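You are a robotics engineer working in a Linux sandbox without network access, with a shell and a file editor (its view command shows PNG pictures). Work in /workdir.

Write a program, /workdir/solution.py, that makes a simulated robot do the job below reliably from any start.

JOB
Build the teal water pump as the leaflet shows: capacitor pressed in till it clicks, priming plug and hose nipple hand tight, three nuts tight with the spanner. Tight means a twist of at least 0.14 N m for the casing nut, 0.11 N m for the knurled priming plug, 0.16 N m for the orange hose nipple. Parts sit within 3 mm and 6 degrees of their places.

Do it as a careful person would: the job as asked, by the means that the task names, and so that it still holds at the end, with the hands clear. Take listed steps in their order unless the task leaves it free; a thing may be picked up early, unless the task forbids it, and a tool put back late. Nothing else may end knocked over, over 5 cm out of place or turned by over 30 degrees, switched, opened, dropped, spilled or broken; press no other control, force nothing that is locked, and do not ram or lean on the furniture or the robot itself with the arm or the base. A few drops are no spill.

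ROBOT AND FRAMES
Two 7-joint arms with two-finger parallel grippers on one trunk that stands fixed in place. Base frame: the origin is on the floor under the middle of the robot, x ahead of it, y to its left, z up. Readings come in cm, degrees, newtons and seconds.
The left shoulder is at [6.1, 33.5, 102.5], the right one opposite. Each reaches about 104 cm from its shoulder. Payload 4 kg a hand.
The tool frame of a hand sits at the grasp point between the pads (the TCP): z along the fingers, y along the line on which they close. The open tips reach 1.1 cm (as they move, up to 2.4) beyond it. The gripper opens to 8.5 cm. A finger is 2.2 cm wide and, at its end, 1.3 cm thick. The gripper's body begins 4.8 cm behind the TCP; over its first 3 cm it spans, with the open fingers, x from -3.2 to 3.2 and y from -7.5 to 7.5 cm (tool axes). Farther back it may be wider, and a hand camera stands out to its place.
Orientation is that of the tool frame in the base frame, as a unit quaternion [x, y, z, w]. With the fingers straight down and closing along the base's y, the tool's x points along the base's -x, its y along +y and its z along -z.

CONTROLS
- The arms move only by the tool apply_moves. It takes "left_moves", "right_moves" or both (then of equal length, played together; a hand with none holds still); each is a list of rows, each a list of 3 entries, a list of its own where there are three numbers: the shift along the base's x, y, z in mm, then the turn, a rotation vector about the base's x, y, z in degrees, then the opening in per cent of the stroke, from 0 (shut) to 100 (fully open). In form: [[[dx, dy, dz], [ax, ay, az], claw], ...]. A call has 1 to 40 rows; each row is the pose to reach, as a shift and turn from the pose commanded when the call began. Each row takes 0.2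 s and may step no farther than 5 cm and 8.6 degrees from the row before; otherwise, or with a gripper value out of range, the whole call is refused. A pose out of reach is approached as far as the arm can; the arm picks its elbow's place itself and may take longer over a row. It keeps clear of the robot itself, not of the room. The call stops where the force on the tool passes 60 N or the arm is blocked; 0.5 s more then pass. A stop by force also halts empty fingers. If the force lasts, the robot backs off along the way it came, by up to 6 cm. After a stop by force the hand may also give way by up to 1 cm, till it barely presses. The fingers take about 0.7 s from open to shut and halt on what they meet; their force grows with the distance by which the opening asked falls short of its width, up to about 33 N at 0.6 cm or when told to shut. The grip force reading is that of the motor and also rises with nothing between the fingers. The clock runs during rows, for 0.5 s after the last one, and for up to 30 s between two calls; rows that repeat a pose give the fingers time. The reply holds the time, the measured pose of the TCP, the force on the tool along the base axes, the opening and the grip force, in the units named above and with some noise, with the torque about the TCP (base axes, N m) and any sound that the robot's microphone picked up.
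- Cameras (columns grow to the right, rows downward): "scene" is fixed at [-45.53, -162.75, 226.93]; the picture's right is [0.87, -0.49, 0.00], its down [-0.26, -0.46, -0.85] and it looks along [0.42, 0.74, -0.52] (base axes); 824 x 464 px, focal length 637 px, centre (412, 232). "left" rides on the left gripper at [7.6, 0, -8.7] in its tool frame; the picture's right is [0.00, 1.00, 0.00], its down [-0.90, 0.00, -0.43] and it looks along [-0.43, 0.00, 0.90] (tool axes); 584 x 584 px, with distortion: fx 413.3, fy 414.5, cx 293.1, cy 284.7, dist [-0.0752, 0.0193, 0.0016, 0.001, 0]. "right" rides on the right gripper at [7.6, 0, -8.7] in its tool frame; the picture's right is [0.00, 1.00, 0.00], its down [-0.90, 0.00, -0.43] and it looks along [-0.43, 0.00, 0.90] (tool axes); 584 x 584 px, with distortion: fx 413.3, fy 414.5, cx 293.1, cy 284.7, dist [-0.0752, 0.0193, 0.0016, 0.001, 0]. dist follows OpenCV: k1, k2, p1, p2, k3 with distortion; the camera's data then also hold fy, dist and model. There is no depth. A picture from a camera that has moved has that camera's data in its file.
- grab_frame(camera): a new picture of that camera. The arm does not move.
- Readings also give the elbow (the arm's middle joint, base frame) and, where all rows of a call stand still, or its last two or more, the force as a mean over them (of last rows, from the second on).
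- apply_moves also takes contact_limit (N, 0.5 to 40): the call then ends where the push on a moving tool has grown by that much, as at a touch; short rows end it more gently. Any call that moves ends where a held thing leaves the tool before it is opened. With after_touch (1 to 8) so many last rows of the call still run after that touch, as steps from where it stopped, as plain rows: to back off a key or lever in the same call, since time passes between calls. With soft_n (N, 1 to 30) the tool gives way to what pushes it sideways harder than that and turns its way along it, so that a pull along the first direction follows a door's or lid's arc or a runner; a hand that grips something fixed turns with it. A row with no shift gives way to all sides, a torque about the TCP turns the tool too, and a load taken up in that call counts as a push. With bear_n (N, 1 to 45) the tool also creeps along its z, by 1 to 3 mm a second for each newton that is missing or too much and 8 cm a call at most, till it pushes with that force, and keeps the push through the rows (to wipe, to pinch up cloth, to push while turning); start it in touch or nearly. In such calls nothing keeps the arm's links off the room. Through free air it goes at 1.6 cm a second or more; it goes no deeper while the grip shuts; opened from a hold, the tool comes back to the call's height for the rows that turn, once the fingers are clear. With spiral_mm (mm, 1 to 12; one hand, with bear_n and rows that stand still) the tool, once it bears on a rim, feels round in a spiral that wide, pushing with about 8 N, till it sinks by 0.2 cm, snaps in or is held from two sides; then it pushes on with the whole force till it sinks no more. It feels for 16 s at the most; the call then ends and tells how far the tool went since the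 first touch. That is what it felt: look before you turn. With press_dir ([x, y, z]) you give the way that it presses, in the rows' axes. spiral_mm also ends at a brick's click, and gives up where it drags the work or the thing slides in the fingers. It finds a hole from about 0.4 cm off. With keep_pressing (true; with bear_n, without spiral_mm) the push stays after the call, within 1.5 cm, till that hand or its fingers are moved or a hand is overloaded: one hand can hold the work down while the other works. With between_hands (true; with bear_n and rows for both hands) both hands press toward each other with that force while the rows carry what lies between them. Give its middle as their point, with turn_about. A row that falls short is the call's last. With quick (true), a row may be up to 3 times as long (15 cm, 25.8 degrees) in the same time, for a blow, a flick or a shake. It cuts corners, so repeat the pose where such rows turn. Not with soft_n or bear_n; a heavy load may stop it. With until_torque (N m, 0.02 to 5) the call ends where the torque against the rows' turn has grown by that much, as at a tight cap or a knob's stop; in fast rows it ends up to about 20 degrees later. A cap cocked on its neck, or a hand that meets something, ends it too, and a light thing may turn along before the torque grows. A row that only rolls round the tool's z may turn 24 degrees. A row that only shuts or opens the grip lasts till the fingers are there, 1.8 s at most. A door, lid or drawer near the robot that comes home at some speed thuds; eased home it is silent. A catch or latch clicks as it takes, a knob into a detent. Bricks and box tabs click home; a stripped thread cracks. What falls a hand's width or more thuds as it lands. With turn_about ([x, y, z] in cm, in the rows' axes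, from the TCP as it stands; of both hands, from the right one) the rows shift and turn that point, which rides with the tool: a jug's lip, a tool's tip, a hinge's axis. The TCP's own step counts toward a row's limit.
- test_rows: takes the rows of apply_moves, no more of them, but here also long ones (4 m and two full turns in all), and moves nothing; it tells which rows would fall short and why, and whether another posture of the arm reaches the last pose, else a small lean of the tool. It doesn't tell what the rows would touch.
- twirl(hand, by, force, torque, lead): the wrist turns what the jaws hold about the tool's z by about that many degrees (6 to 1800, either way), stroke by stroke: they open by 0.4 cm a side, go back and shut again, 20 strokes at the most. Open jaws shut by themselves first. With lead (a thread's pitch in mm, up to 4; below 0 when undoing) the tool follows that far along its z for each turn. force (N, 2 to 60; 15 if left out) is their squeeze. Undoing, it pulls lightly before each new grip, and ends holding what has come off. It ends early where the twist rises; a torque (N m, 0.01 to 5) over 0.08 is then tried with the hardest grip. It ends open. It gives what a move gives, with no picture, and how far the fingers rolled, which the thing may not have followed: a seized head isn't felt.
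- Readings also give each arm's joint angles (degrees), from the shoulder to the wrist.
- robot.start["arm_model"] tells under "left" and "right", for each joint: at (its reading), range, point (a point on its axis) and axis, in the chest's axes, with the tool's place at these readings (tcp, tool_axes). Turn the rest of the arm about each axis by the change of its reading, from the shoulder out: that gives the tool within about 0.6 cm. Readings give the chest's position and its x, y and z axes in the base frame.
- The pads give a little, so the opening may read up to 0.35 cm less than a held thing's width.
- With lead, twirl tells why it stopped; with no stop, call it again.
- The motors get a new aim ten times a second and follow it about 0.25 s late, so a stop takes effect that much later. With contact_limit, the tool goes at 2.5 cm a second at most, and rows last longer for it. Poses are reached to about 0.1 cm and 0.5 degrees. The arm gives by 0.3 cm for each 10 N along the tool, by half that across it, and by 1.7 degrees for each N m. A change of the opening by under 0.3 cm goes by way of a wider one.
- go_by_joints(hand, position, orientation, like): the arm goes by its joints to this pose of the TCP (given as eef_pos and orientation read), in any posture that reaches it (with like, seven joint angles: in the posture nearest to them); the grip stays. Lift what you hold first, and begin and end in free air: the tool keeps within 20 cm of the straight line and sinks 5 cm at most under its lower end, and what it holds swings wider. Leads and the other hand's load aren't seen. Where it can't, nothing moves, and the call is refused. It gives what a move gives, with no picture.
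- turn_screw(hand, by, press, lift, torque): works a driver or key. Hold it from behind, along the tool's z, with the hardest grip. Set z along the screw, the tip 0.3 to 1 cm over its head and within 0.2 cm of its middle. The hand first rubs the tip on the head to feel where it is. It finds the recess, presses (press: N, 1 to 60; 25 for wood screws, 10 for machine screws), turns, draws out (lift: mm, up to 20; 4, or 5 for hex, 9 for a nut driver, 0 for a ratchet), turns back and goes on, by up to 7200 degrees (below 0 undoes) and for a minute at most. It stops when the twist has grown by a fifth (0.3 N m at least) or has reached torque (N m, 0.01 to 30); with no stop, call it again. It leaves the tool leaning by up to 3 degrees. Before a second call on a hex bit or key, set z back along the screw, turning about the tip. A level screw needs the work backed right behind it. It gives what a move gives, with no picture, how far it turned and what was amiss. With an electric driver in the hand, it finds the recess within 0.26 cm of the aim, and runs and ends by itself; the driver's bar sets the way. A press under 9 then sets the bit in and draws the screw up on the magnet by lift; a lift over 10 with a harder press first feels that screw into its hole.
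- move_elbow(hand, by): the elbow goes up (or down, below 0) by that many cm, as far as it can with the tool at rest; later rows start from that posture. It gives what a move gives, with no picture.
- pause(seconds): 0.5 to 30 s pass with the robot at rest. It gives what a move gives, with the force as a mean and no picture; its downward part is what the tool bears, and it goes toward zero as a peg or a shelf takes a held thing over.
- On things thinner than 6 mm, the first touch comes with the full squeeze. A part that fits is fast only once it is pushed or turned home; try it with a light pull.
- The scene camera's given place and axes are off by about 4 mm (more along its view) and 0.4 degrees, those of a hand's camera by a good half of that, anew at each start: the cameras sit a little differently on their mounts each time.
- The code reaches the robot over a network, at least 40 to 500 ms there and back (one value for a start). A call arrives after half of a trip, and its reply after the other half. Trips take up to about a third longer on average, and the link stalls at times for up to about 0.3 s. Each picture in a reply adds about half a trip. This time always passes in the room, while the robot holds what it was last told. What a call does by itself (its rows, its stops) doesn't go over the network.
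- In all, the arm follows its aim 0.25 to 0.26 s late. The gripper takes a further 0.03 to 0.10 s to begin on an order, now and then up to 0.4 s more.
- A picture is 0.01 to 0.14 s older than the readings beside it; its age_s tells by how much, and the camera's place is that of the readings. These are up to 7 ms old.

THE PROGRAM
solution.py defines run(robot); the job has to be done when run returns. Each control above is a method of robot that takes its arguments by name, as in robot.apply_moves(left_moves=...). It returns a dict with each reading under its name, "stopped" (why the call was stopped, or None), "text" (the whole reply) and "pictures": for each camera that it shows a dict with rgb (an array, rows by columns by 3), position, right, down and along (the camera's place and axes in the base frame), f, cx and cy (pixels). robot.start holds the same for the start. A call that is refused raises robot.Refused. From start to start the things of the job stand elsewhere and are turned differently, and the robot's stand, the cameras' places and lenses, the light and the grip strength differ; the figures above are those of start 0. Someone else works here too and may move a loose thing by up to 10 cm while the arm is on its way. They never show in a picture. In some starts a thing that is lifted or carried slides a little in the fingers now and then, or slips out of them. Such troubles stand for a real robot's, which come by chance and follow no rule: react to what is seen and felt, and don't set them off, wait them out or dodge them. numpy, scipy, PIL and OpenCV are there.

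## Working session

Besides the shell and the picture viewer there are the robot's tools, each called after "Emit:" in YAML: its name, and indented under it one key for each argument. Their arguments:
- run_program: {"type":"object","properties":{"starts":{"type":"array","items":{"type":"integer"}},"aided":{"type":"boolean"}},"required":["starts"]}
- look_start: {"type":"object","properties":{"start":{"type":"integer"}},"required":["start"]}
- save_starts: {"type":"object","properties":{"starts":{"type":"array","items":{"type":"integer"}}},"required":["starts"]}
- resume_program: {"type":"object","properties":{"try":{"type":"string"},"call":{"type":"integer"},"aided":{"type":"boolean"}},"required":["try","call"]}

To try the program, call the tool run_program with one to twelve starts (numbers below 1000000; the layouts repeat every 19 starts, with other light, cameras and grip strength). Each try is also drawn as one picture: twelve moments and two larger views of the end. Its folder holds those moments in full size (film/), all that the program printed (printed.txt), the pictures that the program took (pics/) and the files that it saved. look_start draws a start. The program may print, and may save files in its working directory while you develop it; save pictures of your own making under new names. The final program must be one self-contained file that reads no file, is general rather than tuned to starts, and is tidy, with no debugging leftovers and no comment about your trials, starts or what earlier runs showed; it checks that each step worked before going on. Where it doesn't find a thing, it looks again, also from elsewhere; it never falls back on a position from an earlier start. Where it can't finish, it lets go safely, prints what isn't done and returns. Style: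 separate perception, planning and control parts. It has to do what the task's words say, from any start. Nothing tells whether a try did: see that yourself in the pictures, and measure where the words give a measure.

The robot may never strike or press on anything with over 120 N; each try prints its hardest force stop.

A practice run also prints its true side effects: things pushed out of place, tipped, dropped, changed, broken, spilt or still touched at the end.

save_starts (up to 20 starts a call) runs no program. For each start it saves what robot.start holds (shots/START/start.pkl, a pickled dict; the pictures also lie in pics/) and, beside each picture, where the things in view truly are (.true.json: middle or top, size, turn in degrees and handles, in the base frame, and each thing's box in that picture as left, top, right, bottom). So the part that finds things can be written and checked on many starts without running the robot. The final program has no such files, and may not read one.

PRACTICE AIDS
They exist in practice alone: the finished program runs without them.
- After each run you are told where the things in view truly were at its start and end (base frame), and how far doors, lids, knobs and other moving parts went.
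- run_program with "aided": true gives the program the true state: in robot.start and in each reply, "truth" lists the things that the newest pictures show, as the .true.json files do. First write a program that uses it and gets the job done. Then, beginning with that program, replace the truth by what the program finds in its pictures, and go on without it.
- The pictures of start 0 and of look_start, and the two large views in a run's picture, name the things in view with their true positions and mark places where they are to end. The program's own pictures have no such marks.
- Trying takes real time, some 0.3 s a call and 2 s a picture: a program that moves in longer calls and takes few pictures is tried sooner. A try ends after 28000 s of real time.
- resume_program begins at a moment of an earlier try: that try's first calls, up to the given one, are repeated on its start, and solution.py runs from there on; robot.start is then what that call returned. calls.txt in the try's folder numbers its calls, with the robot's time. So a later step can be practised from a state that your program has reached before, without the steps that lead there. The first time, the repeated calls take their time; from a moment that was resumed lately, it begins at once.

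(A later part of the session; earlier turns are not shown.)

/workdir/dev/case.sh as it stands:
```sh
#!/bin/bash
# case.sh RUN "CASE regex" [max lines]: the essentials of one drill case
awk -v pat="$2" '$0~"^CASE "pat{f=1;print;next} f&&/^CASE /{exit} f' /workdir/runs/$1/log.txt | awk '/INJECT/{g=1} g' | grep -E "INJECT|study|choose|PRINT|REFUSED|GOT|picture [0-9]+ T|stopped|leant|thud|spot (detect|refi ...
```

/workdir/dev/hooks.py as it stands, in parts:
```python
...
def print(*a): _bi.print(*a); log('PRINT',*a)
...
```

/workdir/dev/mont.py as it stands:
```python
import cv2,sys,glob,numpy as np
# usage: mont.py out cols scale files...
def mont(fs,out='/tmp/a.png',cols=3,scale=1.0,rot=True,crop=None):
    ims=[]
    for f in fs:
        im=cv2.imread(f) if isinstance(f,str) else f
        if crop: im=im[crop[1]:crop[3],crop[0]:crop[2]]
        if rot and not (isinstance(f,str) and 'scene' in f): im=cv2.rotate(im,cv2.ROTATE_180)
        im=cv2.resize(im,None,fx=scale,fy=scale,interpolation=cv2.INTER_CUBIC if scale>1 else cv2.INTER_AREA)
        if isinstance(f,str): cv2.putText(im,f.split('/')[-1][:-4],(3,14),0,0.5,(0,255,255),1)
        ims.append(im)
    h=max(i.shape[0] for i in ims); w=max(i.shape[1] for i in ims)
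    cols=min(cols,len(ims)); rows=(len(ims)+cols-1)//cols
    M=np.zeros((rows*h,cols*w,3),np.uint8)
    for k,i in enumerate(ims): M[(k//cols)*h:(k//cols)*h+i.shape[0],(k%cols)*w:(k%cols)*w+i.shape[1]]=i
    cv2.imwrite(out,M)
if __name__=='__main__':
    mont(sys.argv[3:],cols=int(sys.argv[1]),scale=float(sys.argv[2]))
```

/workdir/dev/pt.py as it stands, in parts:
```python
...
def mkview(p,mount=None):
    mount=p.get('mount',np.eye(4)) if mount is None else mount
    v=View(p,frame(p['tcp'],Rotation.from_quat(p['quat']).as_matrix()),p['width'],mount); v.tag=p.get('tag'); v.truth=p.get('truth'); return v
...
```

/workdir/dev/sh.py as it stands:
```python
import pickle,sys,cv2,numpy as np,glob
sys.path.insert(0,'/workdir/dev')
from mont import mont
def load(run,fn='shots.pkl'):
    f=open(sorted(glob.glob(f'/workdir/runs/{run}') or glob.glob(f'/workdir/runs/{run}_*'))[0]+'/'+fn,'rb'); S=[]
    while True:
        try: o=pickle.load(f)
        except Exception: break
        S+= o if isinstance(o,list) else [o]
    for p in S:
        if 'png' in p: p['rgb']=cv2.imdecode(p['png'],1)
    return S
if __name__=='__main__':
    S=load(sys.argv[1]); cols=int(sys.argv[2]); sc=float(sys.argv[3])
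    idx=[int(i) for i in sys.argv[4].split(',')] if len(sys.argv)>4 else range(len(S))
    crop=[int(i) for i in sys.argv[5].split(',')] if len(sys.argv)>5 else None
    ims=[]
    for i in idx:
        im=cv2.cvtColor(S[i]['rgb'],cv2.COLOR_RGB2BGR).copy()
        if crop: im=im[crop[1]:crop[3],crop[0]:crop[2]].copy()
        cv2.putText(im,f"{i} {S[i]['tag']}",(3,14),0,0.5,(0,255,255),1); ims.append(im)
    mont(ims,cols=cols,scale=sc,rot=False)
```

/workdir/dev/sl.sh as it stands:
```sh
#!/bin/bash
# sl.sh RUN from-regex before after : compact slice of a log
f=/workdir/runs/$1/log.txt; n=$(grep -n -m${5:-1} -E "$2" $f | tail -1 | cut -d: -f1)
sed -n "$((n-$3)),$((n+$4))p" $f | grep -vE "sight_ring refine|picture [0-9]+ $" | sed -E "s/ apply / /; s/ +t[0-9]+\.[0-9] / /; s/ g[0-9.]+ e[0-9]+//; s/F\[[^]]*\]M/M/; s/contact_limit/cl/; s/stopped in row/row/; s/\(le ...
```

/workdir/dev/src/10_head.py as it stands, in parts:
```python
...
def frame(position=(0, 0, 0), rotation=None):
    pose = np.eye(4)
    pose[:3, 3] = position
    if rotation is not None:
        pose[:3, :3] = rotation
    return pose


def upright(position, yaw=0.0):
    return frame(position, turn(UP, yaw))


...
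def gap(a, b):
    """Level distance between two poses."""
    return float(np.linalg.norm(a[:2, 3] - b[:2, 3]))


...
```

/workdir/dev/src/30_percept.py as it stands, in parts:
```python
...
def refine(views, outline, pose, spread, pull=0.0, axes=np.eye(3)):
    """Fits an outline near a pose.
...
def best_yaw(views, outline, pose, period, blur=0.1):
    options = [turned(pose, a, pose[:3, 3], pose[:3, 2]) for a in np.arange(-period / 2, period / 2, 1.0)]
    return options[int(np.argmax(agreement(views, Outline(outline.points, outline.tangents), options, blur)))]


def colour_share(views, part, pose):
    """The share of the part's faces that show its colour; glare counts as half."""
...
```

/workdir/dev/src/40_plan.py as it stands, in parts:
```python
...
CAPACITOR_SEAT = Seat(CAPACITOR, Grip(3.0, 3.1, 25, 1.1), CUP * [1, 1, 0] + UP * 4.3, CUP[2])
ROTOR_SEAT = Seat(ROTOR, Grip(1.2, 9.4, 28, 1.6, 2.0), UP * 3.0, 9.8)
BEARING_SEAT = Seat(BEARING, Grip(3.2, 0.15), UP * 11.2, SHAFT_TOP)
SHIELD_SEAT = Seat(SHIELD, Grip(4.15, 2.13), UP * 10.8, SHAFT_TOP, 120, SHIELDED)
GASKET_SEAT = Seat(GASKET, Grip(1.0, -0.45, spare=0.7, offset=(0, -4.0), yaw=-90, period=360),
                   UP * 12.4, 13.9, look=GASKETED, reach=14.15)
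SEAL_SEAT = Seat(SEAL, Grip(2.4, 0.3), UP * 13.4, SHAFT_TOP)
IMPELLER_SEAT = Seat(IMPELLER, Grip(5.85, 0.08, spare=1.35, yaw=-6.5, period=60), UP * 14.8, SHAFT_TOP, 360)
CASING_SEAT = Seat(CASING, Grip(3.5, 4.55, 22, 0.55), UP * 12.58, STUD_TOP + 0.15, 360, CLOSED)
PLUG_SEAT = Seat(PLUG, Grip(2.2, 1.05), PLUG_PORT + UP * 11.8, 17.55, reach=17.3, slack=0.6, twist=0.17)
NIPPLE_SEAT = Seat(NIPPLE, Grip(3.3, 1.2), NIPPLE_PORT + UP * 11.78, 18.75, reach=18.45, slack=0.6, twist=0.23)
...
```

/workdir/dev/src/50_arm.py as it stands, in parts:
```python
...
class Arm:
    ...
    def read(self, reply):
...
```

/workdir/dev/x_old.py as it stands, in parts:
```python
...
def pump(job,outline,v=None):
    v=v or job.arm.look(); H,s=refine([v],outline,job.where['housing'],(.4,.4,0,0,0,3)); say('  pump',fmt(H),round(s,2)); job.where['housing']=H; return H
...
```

```bash
cd /workdir; W=175 dev/sl.sh 029_start7 "^#451 " 16 3 | sed -E "s/\{'quick': True\}/Q/; s/\{'until_torque': 0.06\}/U/; s/ T\[[^]]*\]//"; W=175 dev/sl.sh 029_start3 "^#384 " 12 2 | sed -E "s/\{'quick': True\}/Q/; s/\{'until_torque': 0.06\}/U/; s/ T\[[^]]*\]//";  W=200 dev/sl.sh 029_start13 "met something beside it" 5 0 | sed -E "s/ T\[[^]]*\]//"; W=200 dev/sl.sh 029_start6 "stops short" 16 0 | sed -E "s/ T\[[^]]*\]//"
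```

```text
#435 [36] [0.0,0.0,0.0] r0.0 c11 Q -> [73.58,41.28,90.12] y85.4 l0.2 M[-1.24,-0.43,-0.4] w1.31 
#436 [36] [0.0,0.0,0.0] r0.0 c11 Q -> [73.6,41.33,90.29] y85.4 l0.2 M[0.28,0.02,0.11] w1.31 
#437 [8] [4.9,-3.4,-0.4] r60.0 c11 U -> [74.13,40.97,90.27] y25.4 l0.2 F[1.0,1.9,0.8] w1.28 
#438 [6] [-4.9,3.4,0.4] r60.0 c11 Q -> [73.59,41.28,90.33] y85.5 l0.3 M[0.06,-0.11,0.19] w1.28 
#439 [8] [4.9,-3.4,-0.4] r60.0 c11 U -> [74.05,40.95,90.29] y25.5 l0.2 F[1.0,-0.1,1.7] w1.28 
#440 [6] [-4.9,3.4,0.4] r60.0 c11 Q -> [73.58,41.2,90.36] y85.5 l0.2 M[-1.04,-0.78,1.3] w1.28 
#441 [8] [4.9,-3.4,-0.4] r60.0 c11 U -> [74.03,40.94,90.34] y25.0 l0.2 F[0.0,-2.1,2.2] w1.28 
#442 [6] [-4.9,3.4,0.4] r60.0 c11 Q -> [73.61,41.27,90.27] y85.4 l0.2 M[0.35,-0.06,0.32] w1.28 
#443 [8] [4.9,-3.4,-0.4] r60.0 c11 U -> [74.04,40.96,90.25] y25.2 l0.2 F[0.8,-1.4,0.8] w1.28 
#444 [6] [-4.9,3.4,0.4] r60.0 c11 Q -> [73.57,41.35,90.23] y85.7 l0.3 M[-0.27,0.76,-0.19] w1.28 
#445 [8] [4.9,-3.4,-0.4] r60.0 c11 U -> [74.11,40.96,90.21] y25.4 l0.2 F[1.4,0.8,0.0] w1.28 
#446 [6] [-4.9,3.4,0.4] r60.0 c11 Q -> [73.59,41.28,90.26] y85.2 l0.2 M[0.03,-0.23,0.29] w1.28 
#447 [8] [4.9,-3.4,-0.4] r60.0 c11 U -> [74.07,40.96,90.26] y25.4 l0.3 F[-1.2,-0.2,0.4] w1.28 
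#448 [6] [-4.9,3.4,0.4] r60.0 c11 Q -> [73.57,41.29,90.16] y85.6 l0.1 M[0.29,0.19,0.1] w1.28 
#449 [8] [4.9,-3.4,-0.4] r60.0 c11 U -> [74.09,40.96,90.17] y25.3 l0.2 F[-3.2,0.1,1.5] w1.28 
#450 [6] [-4.9,3.4,0.4] r60.0 c11 Q -> [73.57,41.17,90.47] y85.2 l0.3 M[-0.96,-0.65,0.9] w1.28 
#451 [8] [4.9,-3.4,-0.4] r60.0 c11 U -> [73.86,41.12,90.66] y51.4 l0.3 F[-0.2,-1.2,1.2] w0.81 row 6 : the held thing left the tool; CM
PRINT running down nut 2: a move was cut short
#452 [3] [-6.0,-0.7,40.0] r0.0 c11 -> [73.22,41.1,94.52] y51.4 l0.3 F[0.3,-0.3,0.7] w0.81 
#453 [1] [-8.4,-0.4,22.9] r0.0 c11 -> [72.42,41.11,96.79] y51.4 l0.3 F[-0.4,0.8,-0.9] w0.81 

#372 [36] [0.0,0.0,0.0] r0.0 c11 Q -> [72.88,30.12,90.43] y-36.0 l0.1 M[0.03,0.28,0.41] w1.3 
#373 [36] [0.0,0.0,0.0] r0.0 c11 Q -> [72.83,30.17,90.36] y-36.4 l0.2 M[-0.73,0.99,0.05] w1.3 
#374 [36] [0.0,0.0,0.0] r0.0 c11 Q -> [72.85,30.12,90.29] y-35.9 l0.2 M[-1.54,1.01,-0.08] w1.3 
#375 [36] [0.0,0.0,0.0] r0.0 c11 Q -> [72.86,30.11,90.34] y-36.1 l0.2 M[0.95,0.93,0.96] w1.3 
#376 [36] [0.0,0.0,0.0] r0.0 c11 Q -> [72.94,30.05,90.32] y-36.1 l0.1 M[0.16,0.22,-0.28] w1.3 
#377 [8] [-5.5,-2.4,-0.4] r60.0 c11 U -> [72.24,29.74,90.31] y-96.6 l0.2 F[0.3,-5.2,-0.3] w1.3 
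#378 [6] [5.5,2.4,0.4] r60.0 c11 Q -> [72.91,30.03,90.14] y-36.1 l0.1 M[0.24,-0.08,0.2] w1.3 
#379 [8] [-5.5,-2.4,-0.4] r60.0 c11 U -> [72.18,29.7,90.15] y-96.3 l0.3 F[-3.7,-3.1,-0.2] w1.3 
#380 [6] [5.5,2.4,0.4] r60.0 c11 Q -> [72.8,30.11,90.43] y-36.0 l0.3 M[-1.8,-0.83,0.09] w1.26 
#381 [8] [-5.5,-2.4,-0.4] r60.0 c11 U -> [72.19,29.84,90.41] y-96.0 l0.0 F[-4.5,-2.6,0.0] w1.26 
#382 [6] [5.5,2.4,0.4] r60.0 c11 Q -> [72.85,30.06,90.51] y-36.1 l0.3 M[-1.7,-0.86,1.28] w1.26 
#383 [8] [-5.5,-2.4,-0.4] r60.0 c11 U -> [72.17,29.75,90.53] y-96.0 l0.4 F[-5.0,-1.4,3.3] w1.25 
#384 [6] [5.5,2.4,0.4] r60.0 c11 Q -> [72.96,30.01,90.73] y-36.3 l0.1 M[-0.5,-0.95,1.17] w0.83 row 6 : the held thing left the tool; CMD=MEAS
PRINT running down nut 1: a move was cut short
#385 [3] [0.0,0.0,40.0] r0.0 c11 -> [73.04,29.88,94.55] y-36.3 l0.3 F[0.4,0.1,-0.7] w0.82 
 f15.15
#515 [18] [-0.0,-0.0,-14.2] r0.0 c0 {'cl': 5} -> [65.0,35.36,90.97] y-3.2 l1.2 F[2.7,-1.0,-0.3] w1.26 row 11 : the force on the tool changed by as much as was asked; CMD=LINE,as fa f14.40
#516 [2] [0.0,0.0,0.0] r0.0 c26 -> [64.91,35.39,90.99] y-3.2 l1.2 M[0.42,-0.26,-0.12] w2.19 
#517 [5] [-4.6,-4.5,-7.1] r29.4 c26 {'cl': 6} -> [64.29,34.96,90.34] y26.2 l0.2 F[-2.4,1.1,0.4] w2.19 row 5 : the force on the tool changed by as much as was asked; CMD=LINE,as fa
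PRINT running down nut 3: the fingers met something beside it

#367 picture 62 T nut [73.1,30.9,91.4] y-153.0 t1
    check_hold in_hand nut (73.15,30.80,91.38) y-64.7 l0.3 change p[ 0.13  0.05 -0.05] r[-0.2  0.3  0.8] s0.45
    sight_stud refine (73.01,30.87,88.92) y-65.4 l0.0 d[-0.01 -0.06  0.  ] dy0.0 s0.48
#368 [1] [-1.2,0.5,-14.5] r0.8 c0 -> [72.91,30.98,92.6] y-64.2 l1.6 F[-0.2,1.4,-0.5] w1.31 
#369 [4] [0.0,0.0,-7.5] r0.0 c0 -> [72.91,30.99,91.78] y-64.1 l1.4 M[0.01,-0.22,-0.04] w1.31 
#370 [4] [0.1,0.3,-0.1] r0.0 c0 -> [72.91,30.99,91.77] y-64.1 l1.4 M[-0.05,0.16,-0.18] w1.31 
#371 [4] [0.1,0.3,-0.0] r0.0 c0 -> [72.93,31.07,91.76] y-64.1 l1.4 M[0.16,-0.49,-0.06] w1.31  f15.12 f15.12
#372 [18] [-0.0,-0.0,-13.9] r0.0 c0 {'cl': 5} -> [72.95,31.07,91.72] y-64.1 l1.4 F[0.8,0.0,-0.5] w1.31 row 8 : the force on the tool changed by as much as was asked; CMD=LINE,as far a f15.08 f15.08
#373 [17] [-0.0,-0.0,-13.5] r0.0 c0 {'cl': 10} -> [72.96,31.08,91.72] y-64.0 l1.8 F[0.8,-0.4,1.0] w1.31 row 13 : the force on the tool changed by as much as was asked; CMD=LINE,as f f15.08 f15.08
#374 [1] [-0.1,-0.7,8.0] r0.0 c0 -> [72.92,31.01,92.49] y-64.1 l1.4 F[-0.1,-0.1,0.3] w1.31 
PRINT running down nut 1: it stops short of its seat
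```

```bash
cd /workdir; grep -l crack runs/*/log.txt; for s in 3 1; do grep "twirl" runs/029_start$s/log.txt | sed -E "s/\{'by': 1440,'force': 15,//; s/ F\[.* w[0-9.]+ g[0-9.]+ e[0-9]+//" | cut -c1-330; done; tail -12 runs/029_start3/log.txt | cut -c1-200
```

```text
#1396 twirl  'torque': 0.17,'lead': 1.7000000000000002} t2409.8 -> [66.64,31.11,94.48] y179.7 l0.5 fingers rolled: 900.0 | strokes: 6
#1397 twirl  'torque': 0.17,'lead': 1.7000000000000002} t2431.9 -> [66.64,31.12,94.49] y14.4 l0.3 fingers rolled: 31.0 | strokes: 2 | stopped: the twist at the wrist rose to the torque asked for
#1398 twirl  'torque': 0.17,'lead': 1.7000000000000002} t2442.6 -> [66.63,31.11,94.5] y11.3 l0.3 fingers rolled: 1.0 | strokes: 2 | stopped: the twist at the wrist rose to the torque asked for
#1441 twirl  'torque': 0.23,'lead': 1.7000000000000002} t2583.8 -> [70.1,35.51,95.86] y-160.4 l0.6 fingers rolled: 880.0 | strokes: 6
#1442 twirl  'torque': 0.23,'lead': 1.7000000000000002} t2607.9 -> [70.06,35.5,95.86] y-69.1 l0.4 fingers rolled: 73.0 | strokes: 3 | stopped: the twist at the wrist rose to the torque asked for
#1443 twirl  'torque': 0.23,'lead': 1.7000000000000002} t2619.8 -> [70.05,35.51,95.89] y-71.1 l0.4 fingers rolled: 1.0 | strokes: 2 | stopped: the twist at the wrist rose to the torque asked for
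#1092 twirl  'torque': 0.17,'lead': 1.7000000000000002} t2559.6 -> [67.19,31.75,94.47] y-170.2 l0.4 fingers rolled: 890.0 | strokes: 6
#1093 twirl  'torque': 0.17,'lead': 1.7000000000000002} t2582.4 -> [67.19,31.76,94.45] y14.3 l0.1 fingers rolled: 41.0 | strokes: 2 | stopped: the twist at the wrist rose to the torque asked for
#1094 twirl  'torque': 0.17,'lead': 1.7000000000000002} t2594.1 -> [67.2,31.76,94.46] y9.9 l0.1 fingers rolled: 2.0 | strokes: 2 | stopped: the twist at the wrist rose to the torque asked for
#1135 twirl  'torque': 0.23,'lead': 1.7000000000000002} t2750.6 -> [70.23,36.5,95.68] y-160.2 l0.7 fingers rolled: 880.0 | strokes: 6
#1136 twirl  'torque': 0.23,'lead': 1.7000000000000002} t2775.0 -> [70.22,36.5,95.71] y17.9 l0.5 fingers rolled: 41.0 | strokes: 2 | stopped: the twist at the wrist rose to the torque asked for
#1137 twirl  'torque': 0.23,'lead': 1.7000000000000002} t2787.3 -> [70.22,36.5,95.73] y15.5 l0.6 fingers rolled: 2.0 | strokes: 2 | stopped: the twist at the wrist rose to the torque asked for
#1450 go_by   t2630.7 -> [66.92,35.54,108.41] y-0.1 l25.3 F[-0.2,0.1,-0.7] T[0.02,-0.02,0.0] w8.5 g0.0 e33 
#1452 picture 195 T lead [62.4,-29.2,74.2] yNone tNone
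    find_pump detect pump (70.03,35.56,74.09) y28.4 l0.0 s0.37 | (65.06,32.98,74.09) y30.4 l0.0 s0.08
    find_pump refine (70.03,35.56,74.09) y-91.6 l0.0 d[-0.  0.  0.] dy-0.0 s0.38
#1453 go_by   t2637.0 -> [67.83,37.82,103.42] y-45.6 l25.6 F[-0.4,-1.1,-1.3] T[0.01,0.01,0.0] w8.5 g0.0 e36 
#1454 apply [2] [0.0,0.0,0.0] r0.0 c100  t2638.0 -> [67.83,37.81,103.41] y-45.6 l25.6 F[-0.7,0.7,0.1]M[-0.1,-0.03,0.11] T[0.01,0.0,0.01] w8.5 g0.1 e36 
#1456 picture 196 
    overview refine (70.02,35.52,74.09) y-91.2 l0.0 d[-0.01 -0.04  0.  ] dy0.4 s0.42
    seen_in refine (70.01,35.53,92.36) y-91.2 l0.1 d[-0.01  0.01  0.33] dy-0.0 s0.84
PRINT The pump is built.
#1457 go_by   t2644.1 -> [52.03,29.97,102.06] y-0.3 l0.1 F[0.3,-0.8,-0.5] T[0.01,0.02,-0.04] w8.5 g0.0 e31 
PRINT rss 426 real 4258 calls 1457 t 2644.1 cpu 141
```

```bash
cd /workdir; cat > /tmp/k3.py <<'E'
exec(open('dev/pt.py').read())
import re
seats=[CAPACITOR_SEAT,ROTOR_SEAT,BEARING_SEAT,SHIELD_SEAT,GASKET_SEAT,SEAL_SEAT,IMPELLER_SEAT,CASING_SEAT,PLUG_SEAT,NIPPLE_SEAT]
steps=[1,2,3,4,5,6,7,8,14,15]
res={}
for s in (1,3,4,6,7,13):
    L=open(f'runs/029_start{s}/log.txt').read().split('\n'); S=load(f'029_start{s}'); ov={}; step=0
    for l in L:
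        if l.startswith('STEP'): step=int(l.split()[1])
        m=re.match(r'#\d+ picture (\d+)',l)
        if m: pic=int(m.group(1))
        m=re.match(r' +overview refine \(([^)]*)\) y([-\d.]+)',l)
        if m: last=(pic,upright([float(x) for x in m.group(1).split(',')],float(m.group(2))))
        if 'seen_in refine' in l: ov[step]=last
    for k,(seat,st) in enumerate(zip(seats,steps)):
        for lab,key in (('in',st),('before',steps[k-1] if k else None)):
            if key not in ov: continue
            view=mkview(S[ov[key][0]]); pump=ov[key][1]; part=seat.part; expected=pump@frame(seat.foot)
            if part.period: expected=best_yaw([view],part.outline,expected,min(part.period,60))
            pose,score=refine([view],part.outline,expected,(0.3,0.3,0.5,2,2,3*bool(part.period)),0.005)
            res.setdefault((part.name,lab),[]).append(f"{score:.2f}/c{colour_share([view],part,pose):.1f}/g{gap(pose,expected):.2f}/z{pose[2,3]-expected[2,3]:.2f}")
for k,v in res.items(): print(k[0][-8:],k[1][:2],' '.join(v))
E
python3 /tmp/k3.py
```

```text
apacitor in 0.88/c1.0/g0.16/z0.31 0.87/c1.0/g0.18/z0.40 0.83/c1.0/g0.26/z0.39 0.91/c1.0/g0.09/z0.29 0.90/c1.0/g0.16/z0.31 0.88/c1.0/g0.15/z0.33
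rotor in 0.66/c1.0/g0.04/z0.13 0.68/c1.0/g0.06/z0.12 0.68/c1.0/g0.06/z0.10 0.66/c1.0/g0.06/z0.17 0.74/c1.0/g0.06/z0.11 0.66/c1.0/g0.06/z0.11
rotor be 0.37/c1.0/g0.47/z-0.84 0.36/c1.0/g0.45/z-0.69 0.31/c1.0/g0.47/z-0.45 0.40/c1.0/g0.38/z-0.89 0.35/c1.0/g0.35/z-0.90 0.36/c1.0/g0.37/z-0.92
bearing in 0.71/c1.0/g0.02/z-0.28 0.72/c1.0/g0.02/z-0.28 0.71/c1.0/g0.04/z-0.35 0.56/c1.0/g0.01/z-0.29 0.70/c1.0/g0.02/z-0.26 0.71/c1.0/g0.02/z-0.37
bearing be 0.21/c1.0/g0.34/z0.30 0.24/c1.0/g0.35/z0.28 0.23/c1.0/g0.34/z0.09 0.25/c1.0/g0.32/z0.34 0.24/c1.0/g0.33/z0.31 0.26/c1.0/g0.36/z0.17
d shield in 0.69/c1.0/g0.00/z0.00 0.69/c1.0/g0.01/z-0.03 0.71/c1.0/g0.01/z-0.07 0.67/c1.0/g0.00/z-0.02 0.70/c1.0/g0.01/z-0.08 0.69/c1.0/g0.01/z-0.05
d shield be 0.33/c1.0/g0.05/z-1.26 0.29/c1.0/g0.14/z-0.86 0.28/c1.0/g0.18/z-0.99 0.31/c1.0/g0.11/z-0.90 0.31/c1.0/g0.15/z-0.99 0.31/c1.0/g0.14/z-1.00
gasket in 0.69/c1.0/g0.04/z-0.16 0.70/c1.0/g0.02/z-0.20 0.67/c1.0/g0.02/z-0.19 0.77/c1.0/g0.02/z-0.24 0.70/c1.0/g0.15/z-0.01 0.74/c1.0/g0.05/z-0.20
gasket be 0.36/c0.1/g0.02/z0.73 0.38/c0.0/g0.03/z0.78 0.40/c0.0/g0.01/z0.71 0.37/c0.3/g0.02/z0.76 0.38/c0.0/g0.02/z0.69 0.39/c0.1/g0.00/z0.71
aft seal in 0.91/c1.0/g0.03/z-0.25 0.88/c1.0/g0.01/z-0.25 0.87/c1.0/g0.05/z-0.18 0.91/c1.0/g0.00/z-0.39 0.45/c0.0/g0.04/z-1.04 0.91/c1.0/g0.04/z-0.35
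aft seal be 0.37/c0.3/g0.09/z0.35 0.37/c0.0/g0.09/z-0.27 0.37/c0.0/g0.08/z-0.48 0.35/c0.3/g0.10/z0.00 0.34/c0.0/g0.06/z0.05 0.33/c0.3/g0.10/z-0.01
impeller in 0.63/c0.8/g0.04/z-0.20 0.62/c0.7/g0.05/z-0.23 0.62/c0.8/g0.04/z-0.23 0.63/c0.8/g0.11/z-0.28 0.59/c0.9/g0.04/z-0.13 0.60/c0.5/g0.08/z-0.25
impeller be 0.38/c0.0/g0.04/z-0.48 0.38/c0.0/g0.04/z-0.43 0.38/c0.0/g0.03/z-0.61 0.39/c0.2/g0.02/z-0.47 0.39/c0.0/g0.01/z-0.58 0.40/c0.1/g0.01/z-0.50
casing in 0.54/c1.0/g0.04/z-0.01 0.54/c1.0/g0.02/z-0.03 0.53/c1.0/g0.05/z0.01 0.58/c1.0/g0.03/z0.00 0.53/c1.0/g0.02/z-0.04 0.57/c1.0/g0.03/z-0.00
casing be 0.25/c0.1/g0.08/z-0.76 0.24/c0.0/g0.14/z-0.67 0.25/c0.0/g0.12/z-0.77 0.30/c0.2/g0.01/z-0.86 0.30/c0.0/g0.04/z-0.93 0.29/c0.0/g0.02/z-0.92
ing plug in 0.74/c1.0/g0.11/z0.05 0.78/c1.0/g0.10/z-0.03 0.78/c1.0/g0.10/z0.08 0.74/c1.0/g0.14/z0.20
ing plug be 0.71/c0.0/g0.17/z-1.20 0.68/c0.0/g0.14/z-1.19 0.69/c0.0/g0.15/z-1.24 0.73/c0.0/g0.16/z-1.15 0.73/c0.0/g0.22/z-1.10 0.71/c0.0/g0.17/z-1.21
e nipple in 0.86/c1.0/g0.02/z0.28 0.84/c1.0/g0.02/z0.33 0.86/c1.0/g0.02/z0.23 0.89/c1.0/g0.01/z0.13
e nipple be 0.70/c0.0/g0.08/z-0.21 0.66/c0.0/g0.07/z0.03 0.71/c0.0/g0.10/z-0.16 0.69/c0.0/g0.09/z-0.32
```

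```bash
cd /workdir; python3 dev/sh.py 029_start12 3 0.8 42,45,46; dev/case.sh 029_start12 "gasket" 40 | tail -22 | grep -v "spot\|PRINT"
```

```text
#303 [6] [3.0,-1.9,-14.1] r0.0 c20 {'cl': 5} -> [56.37,50.78,78.75] y55.1 l14.3 F[-0.2,0.4,0.9] w1.73 row 6 
fetch choose_grasp ((25.0), 0.0)
#312 [6] [3.0,-1.9,-14.1] r0.0 c20 {'cl': 5} -> [54.71,49.58,78.81] y26.0 l14.0 F[0.2,0.0,0.4] w1.73 row 4 
fetch choose_grasp ((-5.0), 0.0)
#321 [6] [2.9,-1.9,-14.1] r0.0 c20 {'cl': 5} -> [52.64,49.15,78.74] y-4.1 l13.8 F[-1.1,-1.1,0.7] w1.73 row 3 
fetch choose_grasp ((60.0), 0.0)
#330 [6] [2.9,-1.9,-14.1] r0.0 c20 {'cl': 5} -> [56.55,51.2,78.7] y59.7 l13.8 F[-0.4,-0.2,0.9] w1.73 row 6 
fetch choose_grasp ((-35.0), 0.0)
#339 [6] [2.9,-1.9,-14.1] r0.0 c20 {'cl': 5} -> [50.84,49.88,78.33] y-35.0 l13.5 F[-0.4,-0.4,0.3] w1.73 row 3 
fetch choose_grasp ((-5.0), 0.0)
#348 [6] [2.8,-1.9,-14.1] r0.0 c20 {'cl': 5} -> [52.7,49.1,78.73] y-4.3 l13.4 F[0.1,-0.4,0.9] w1.73 row 3 
```

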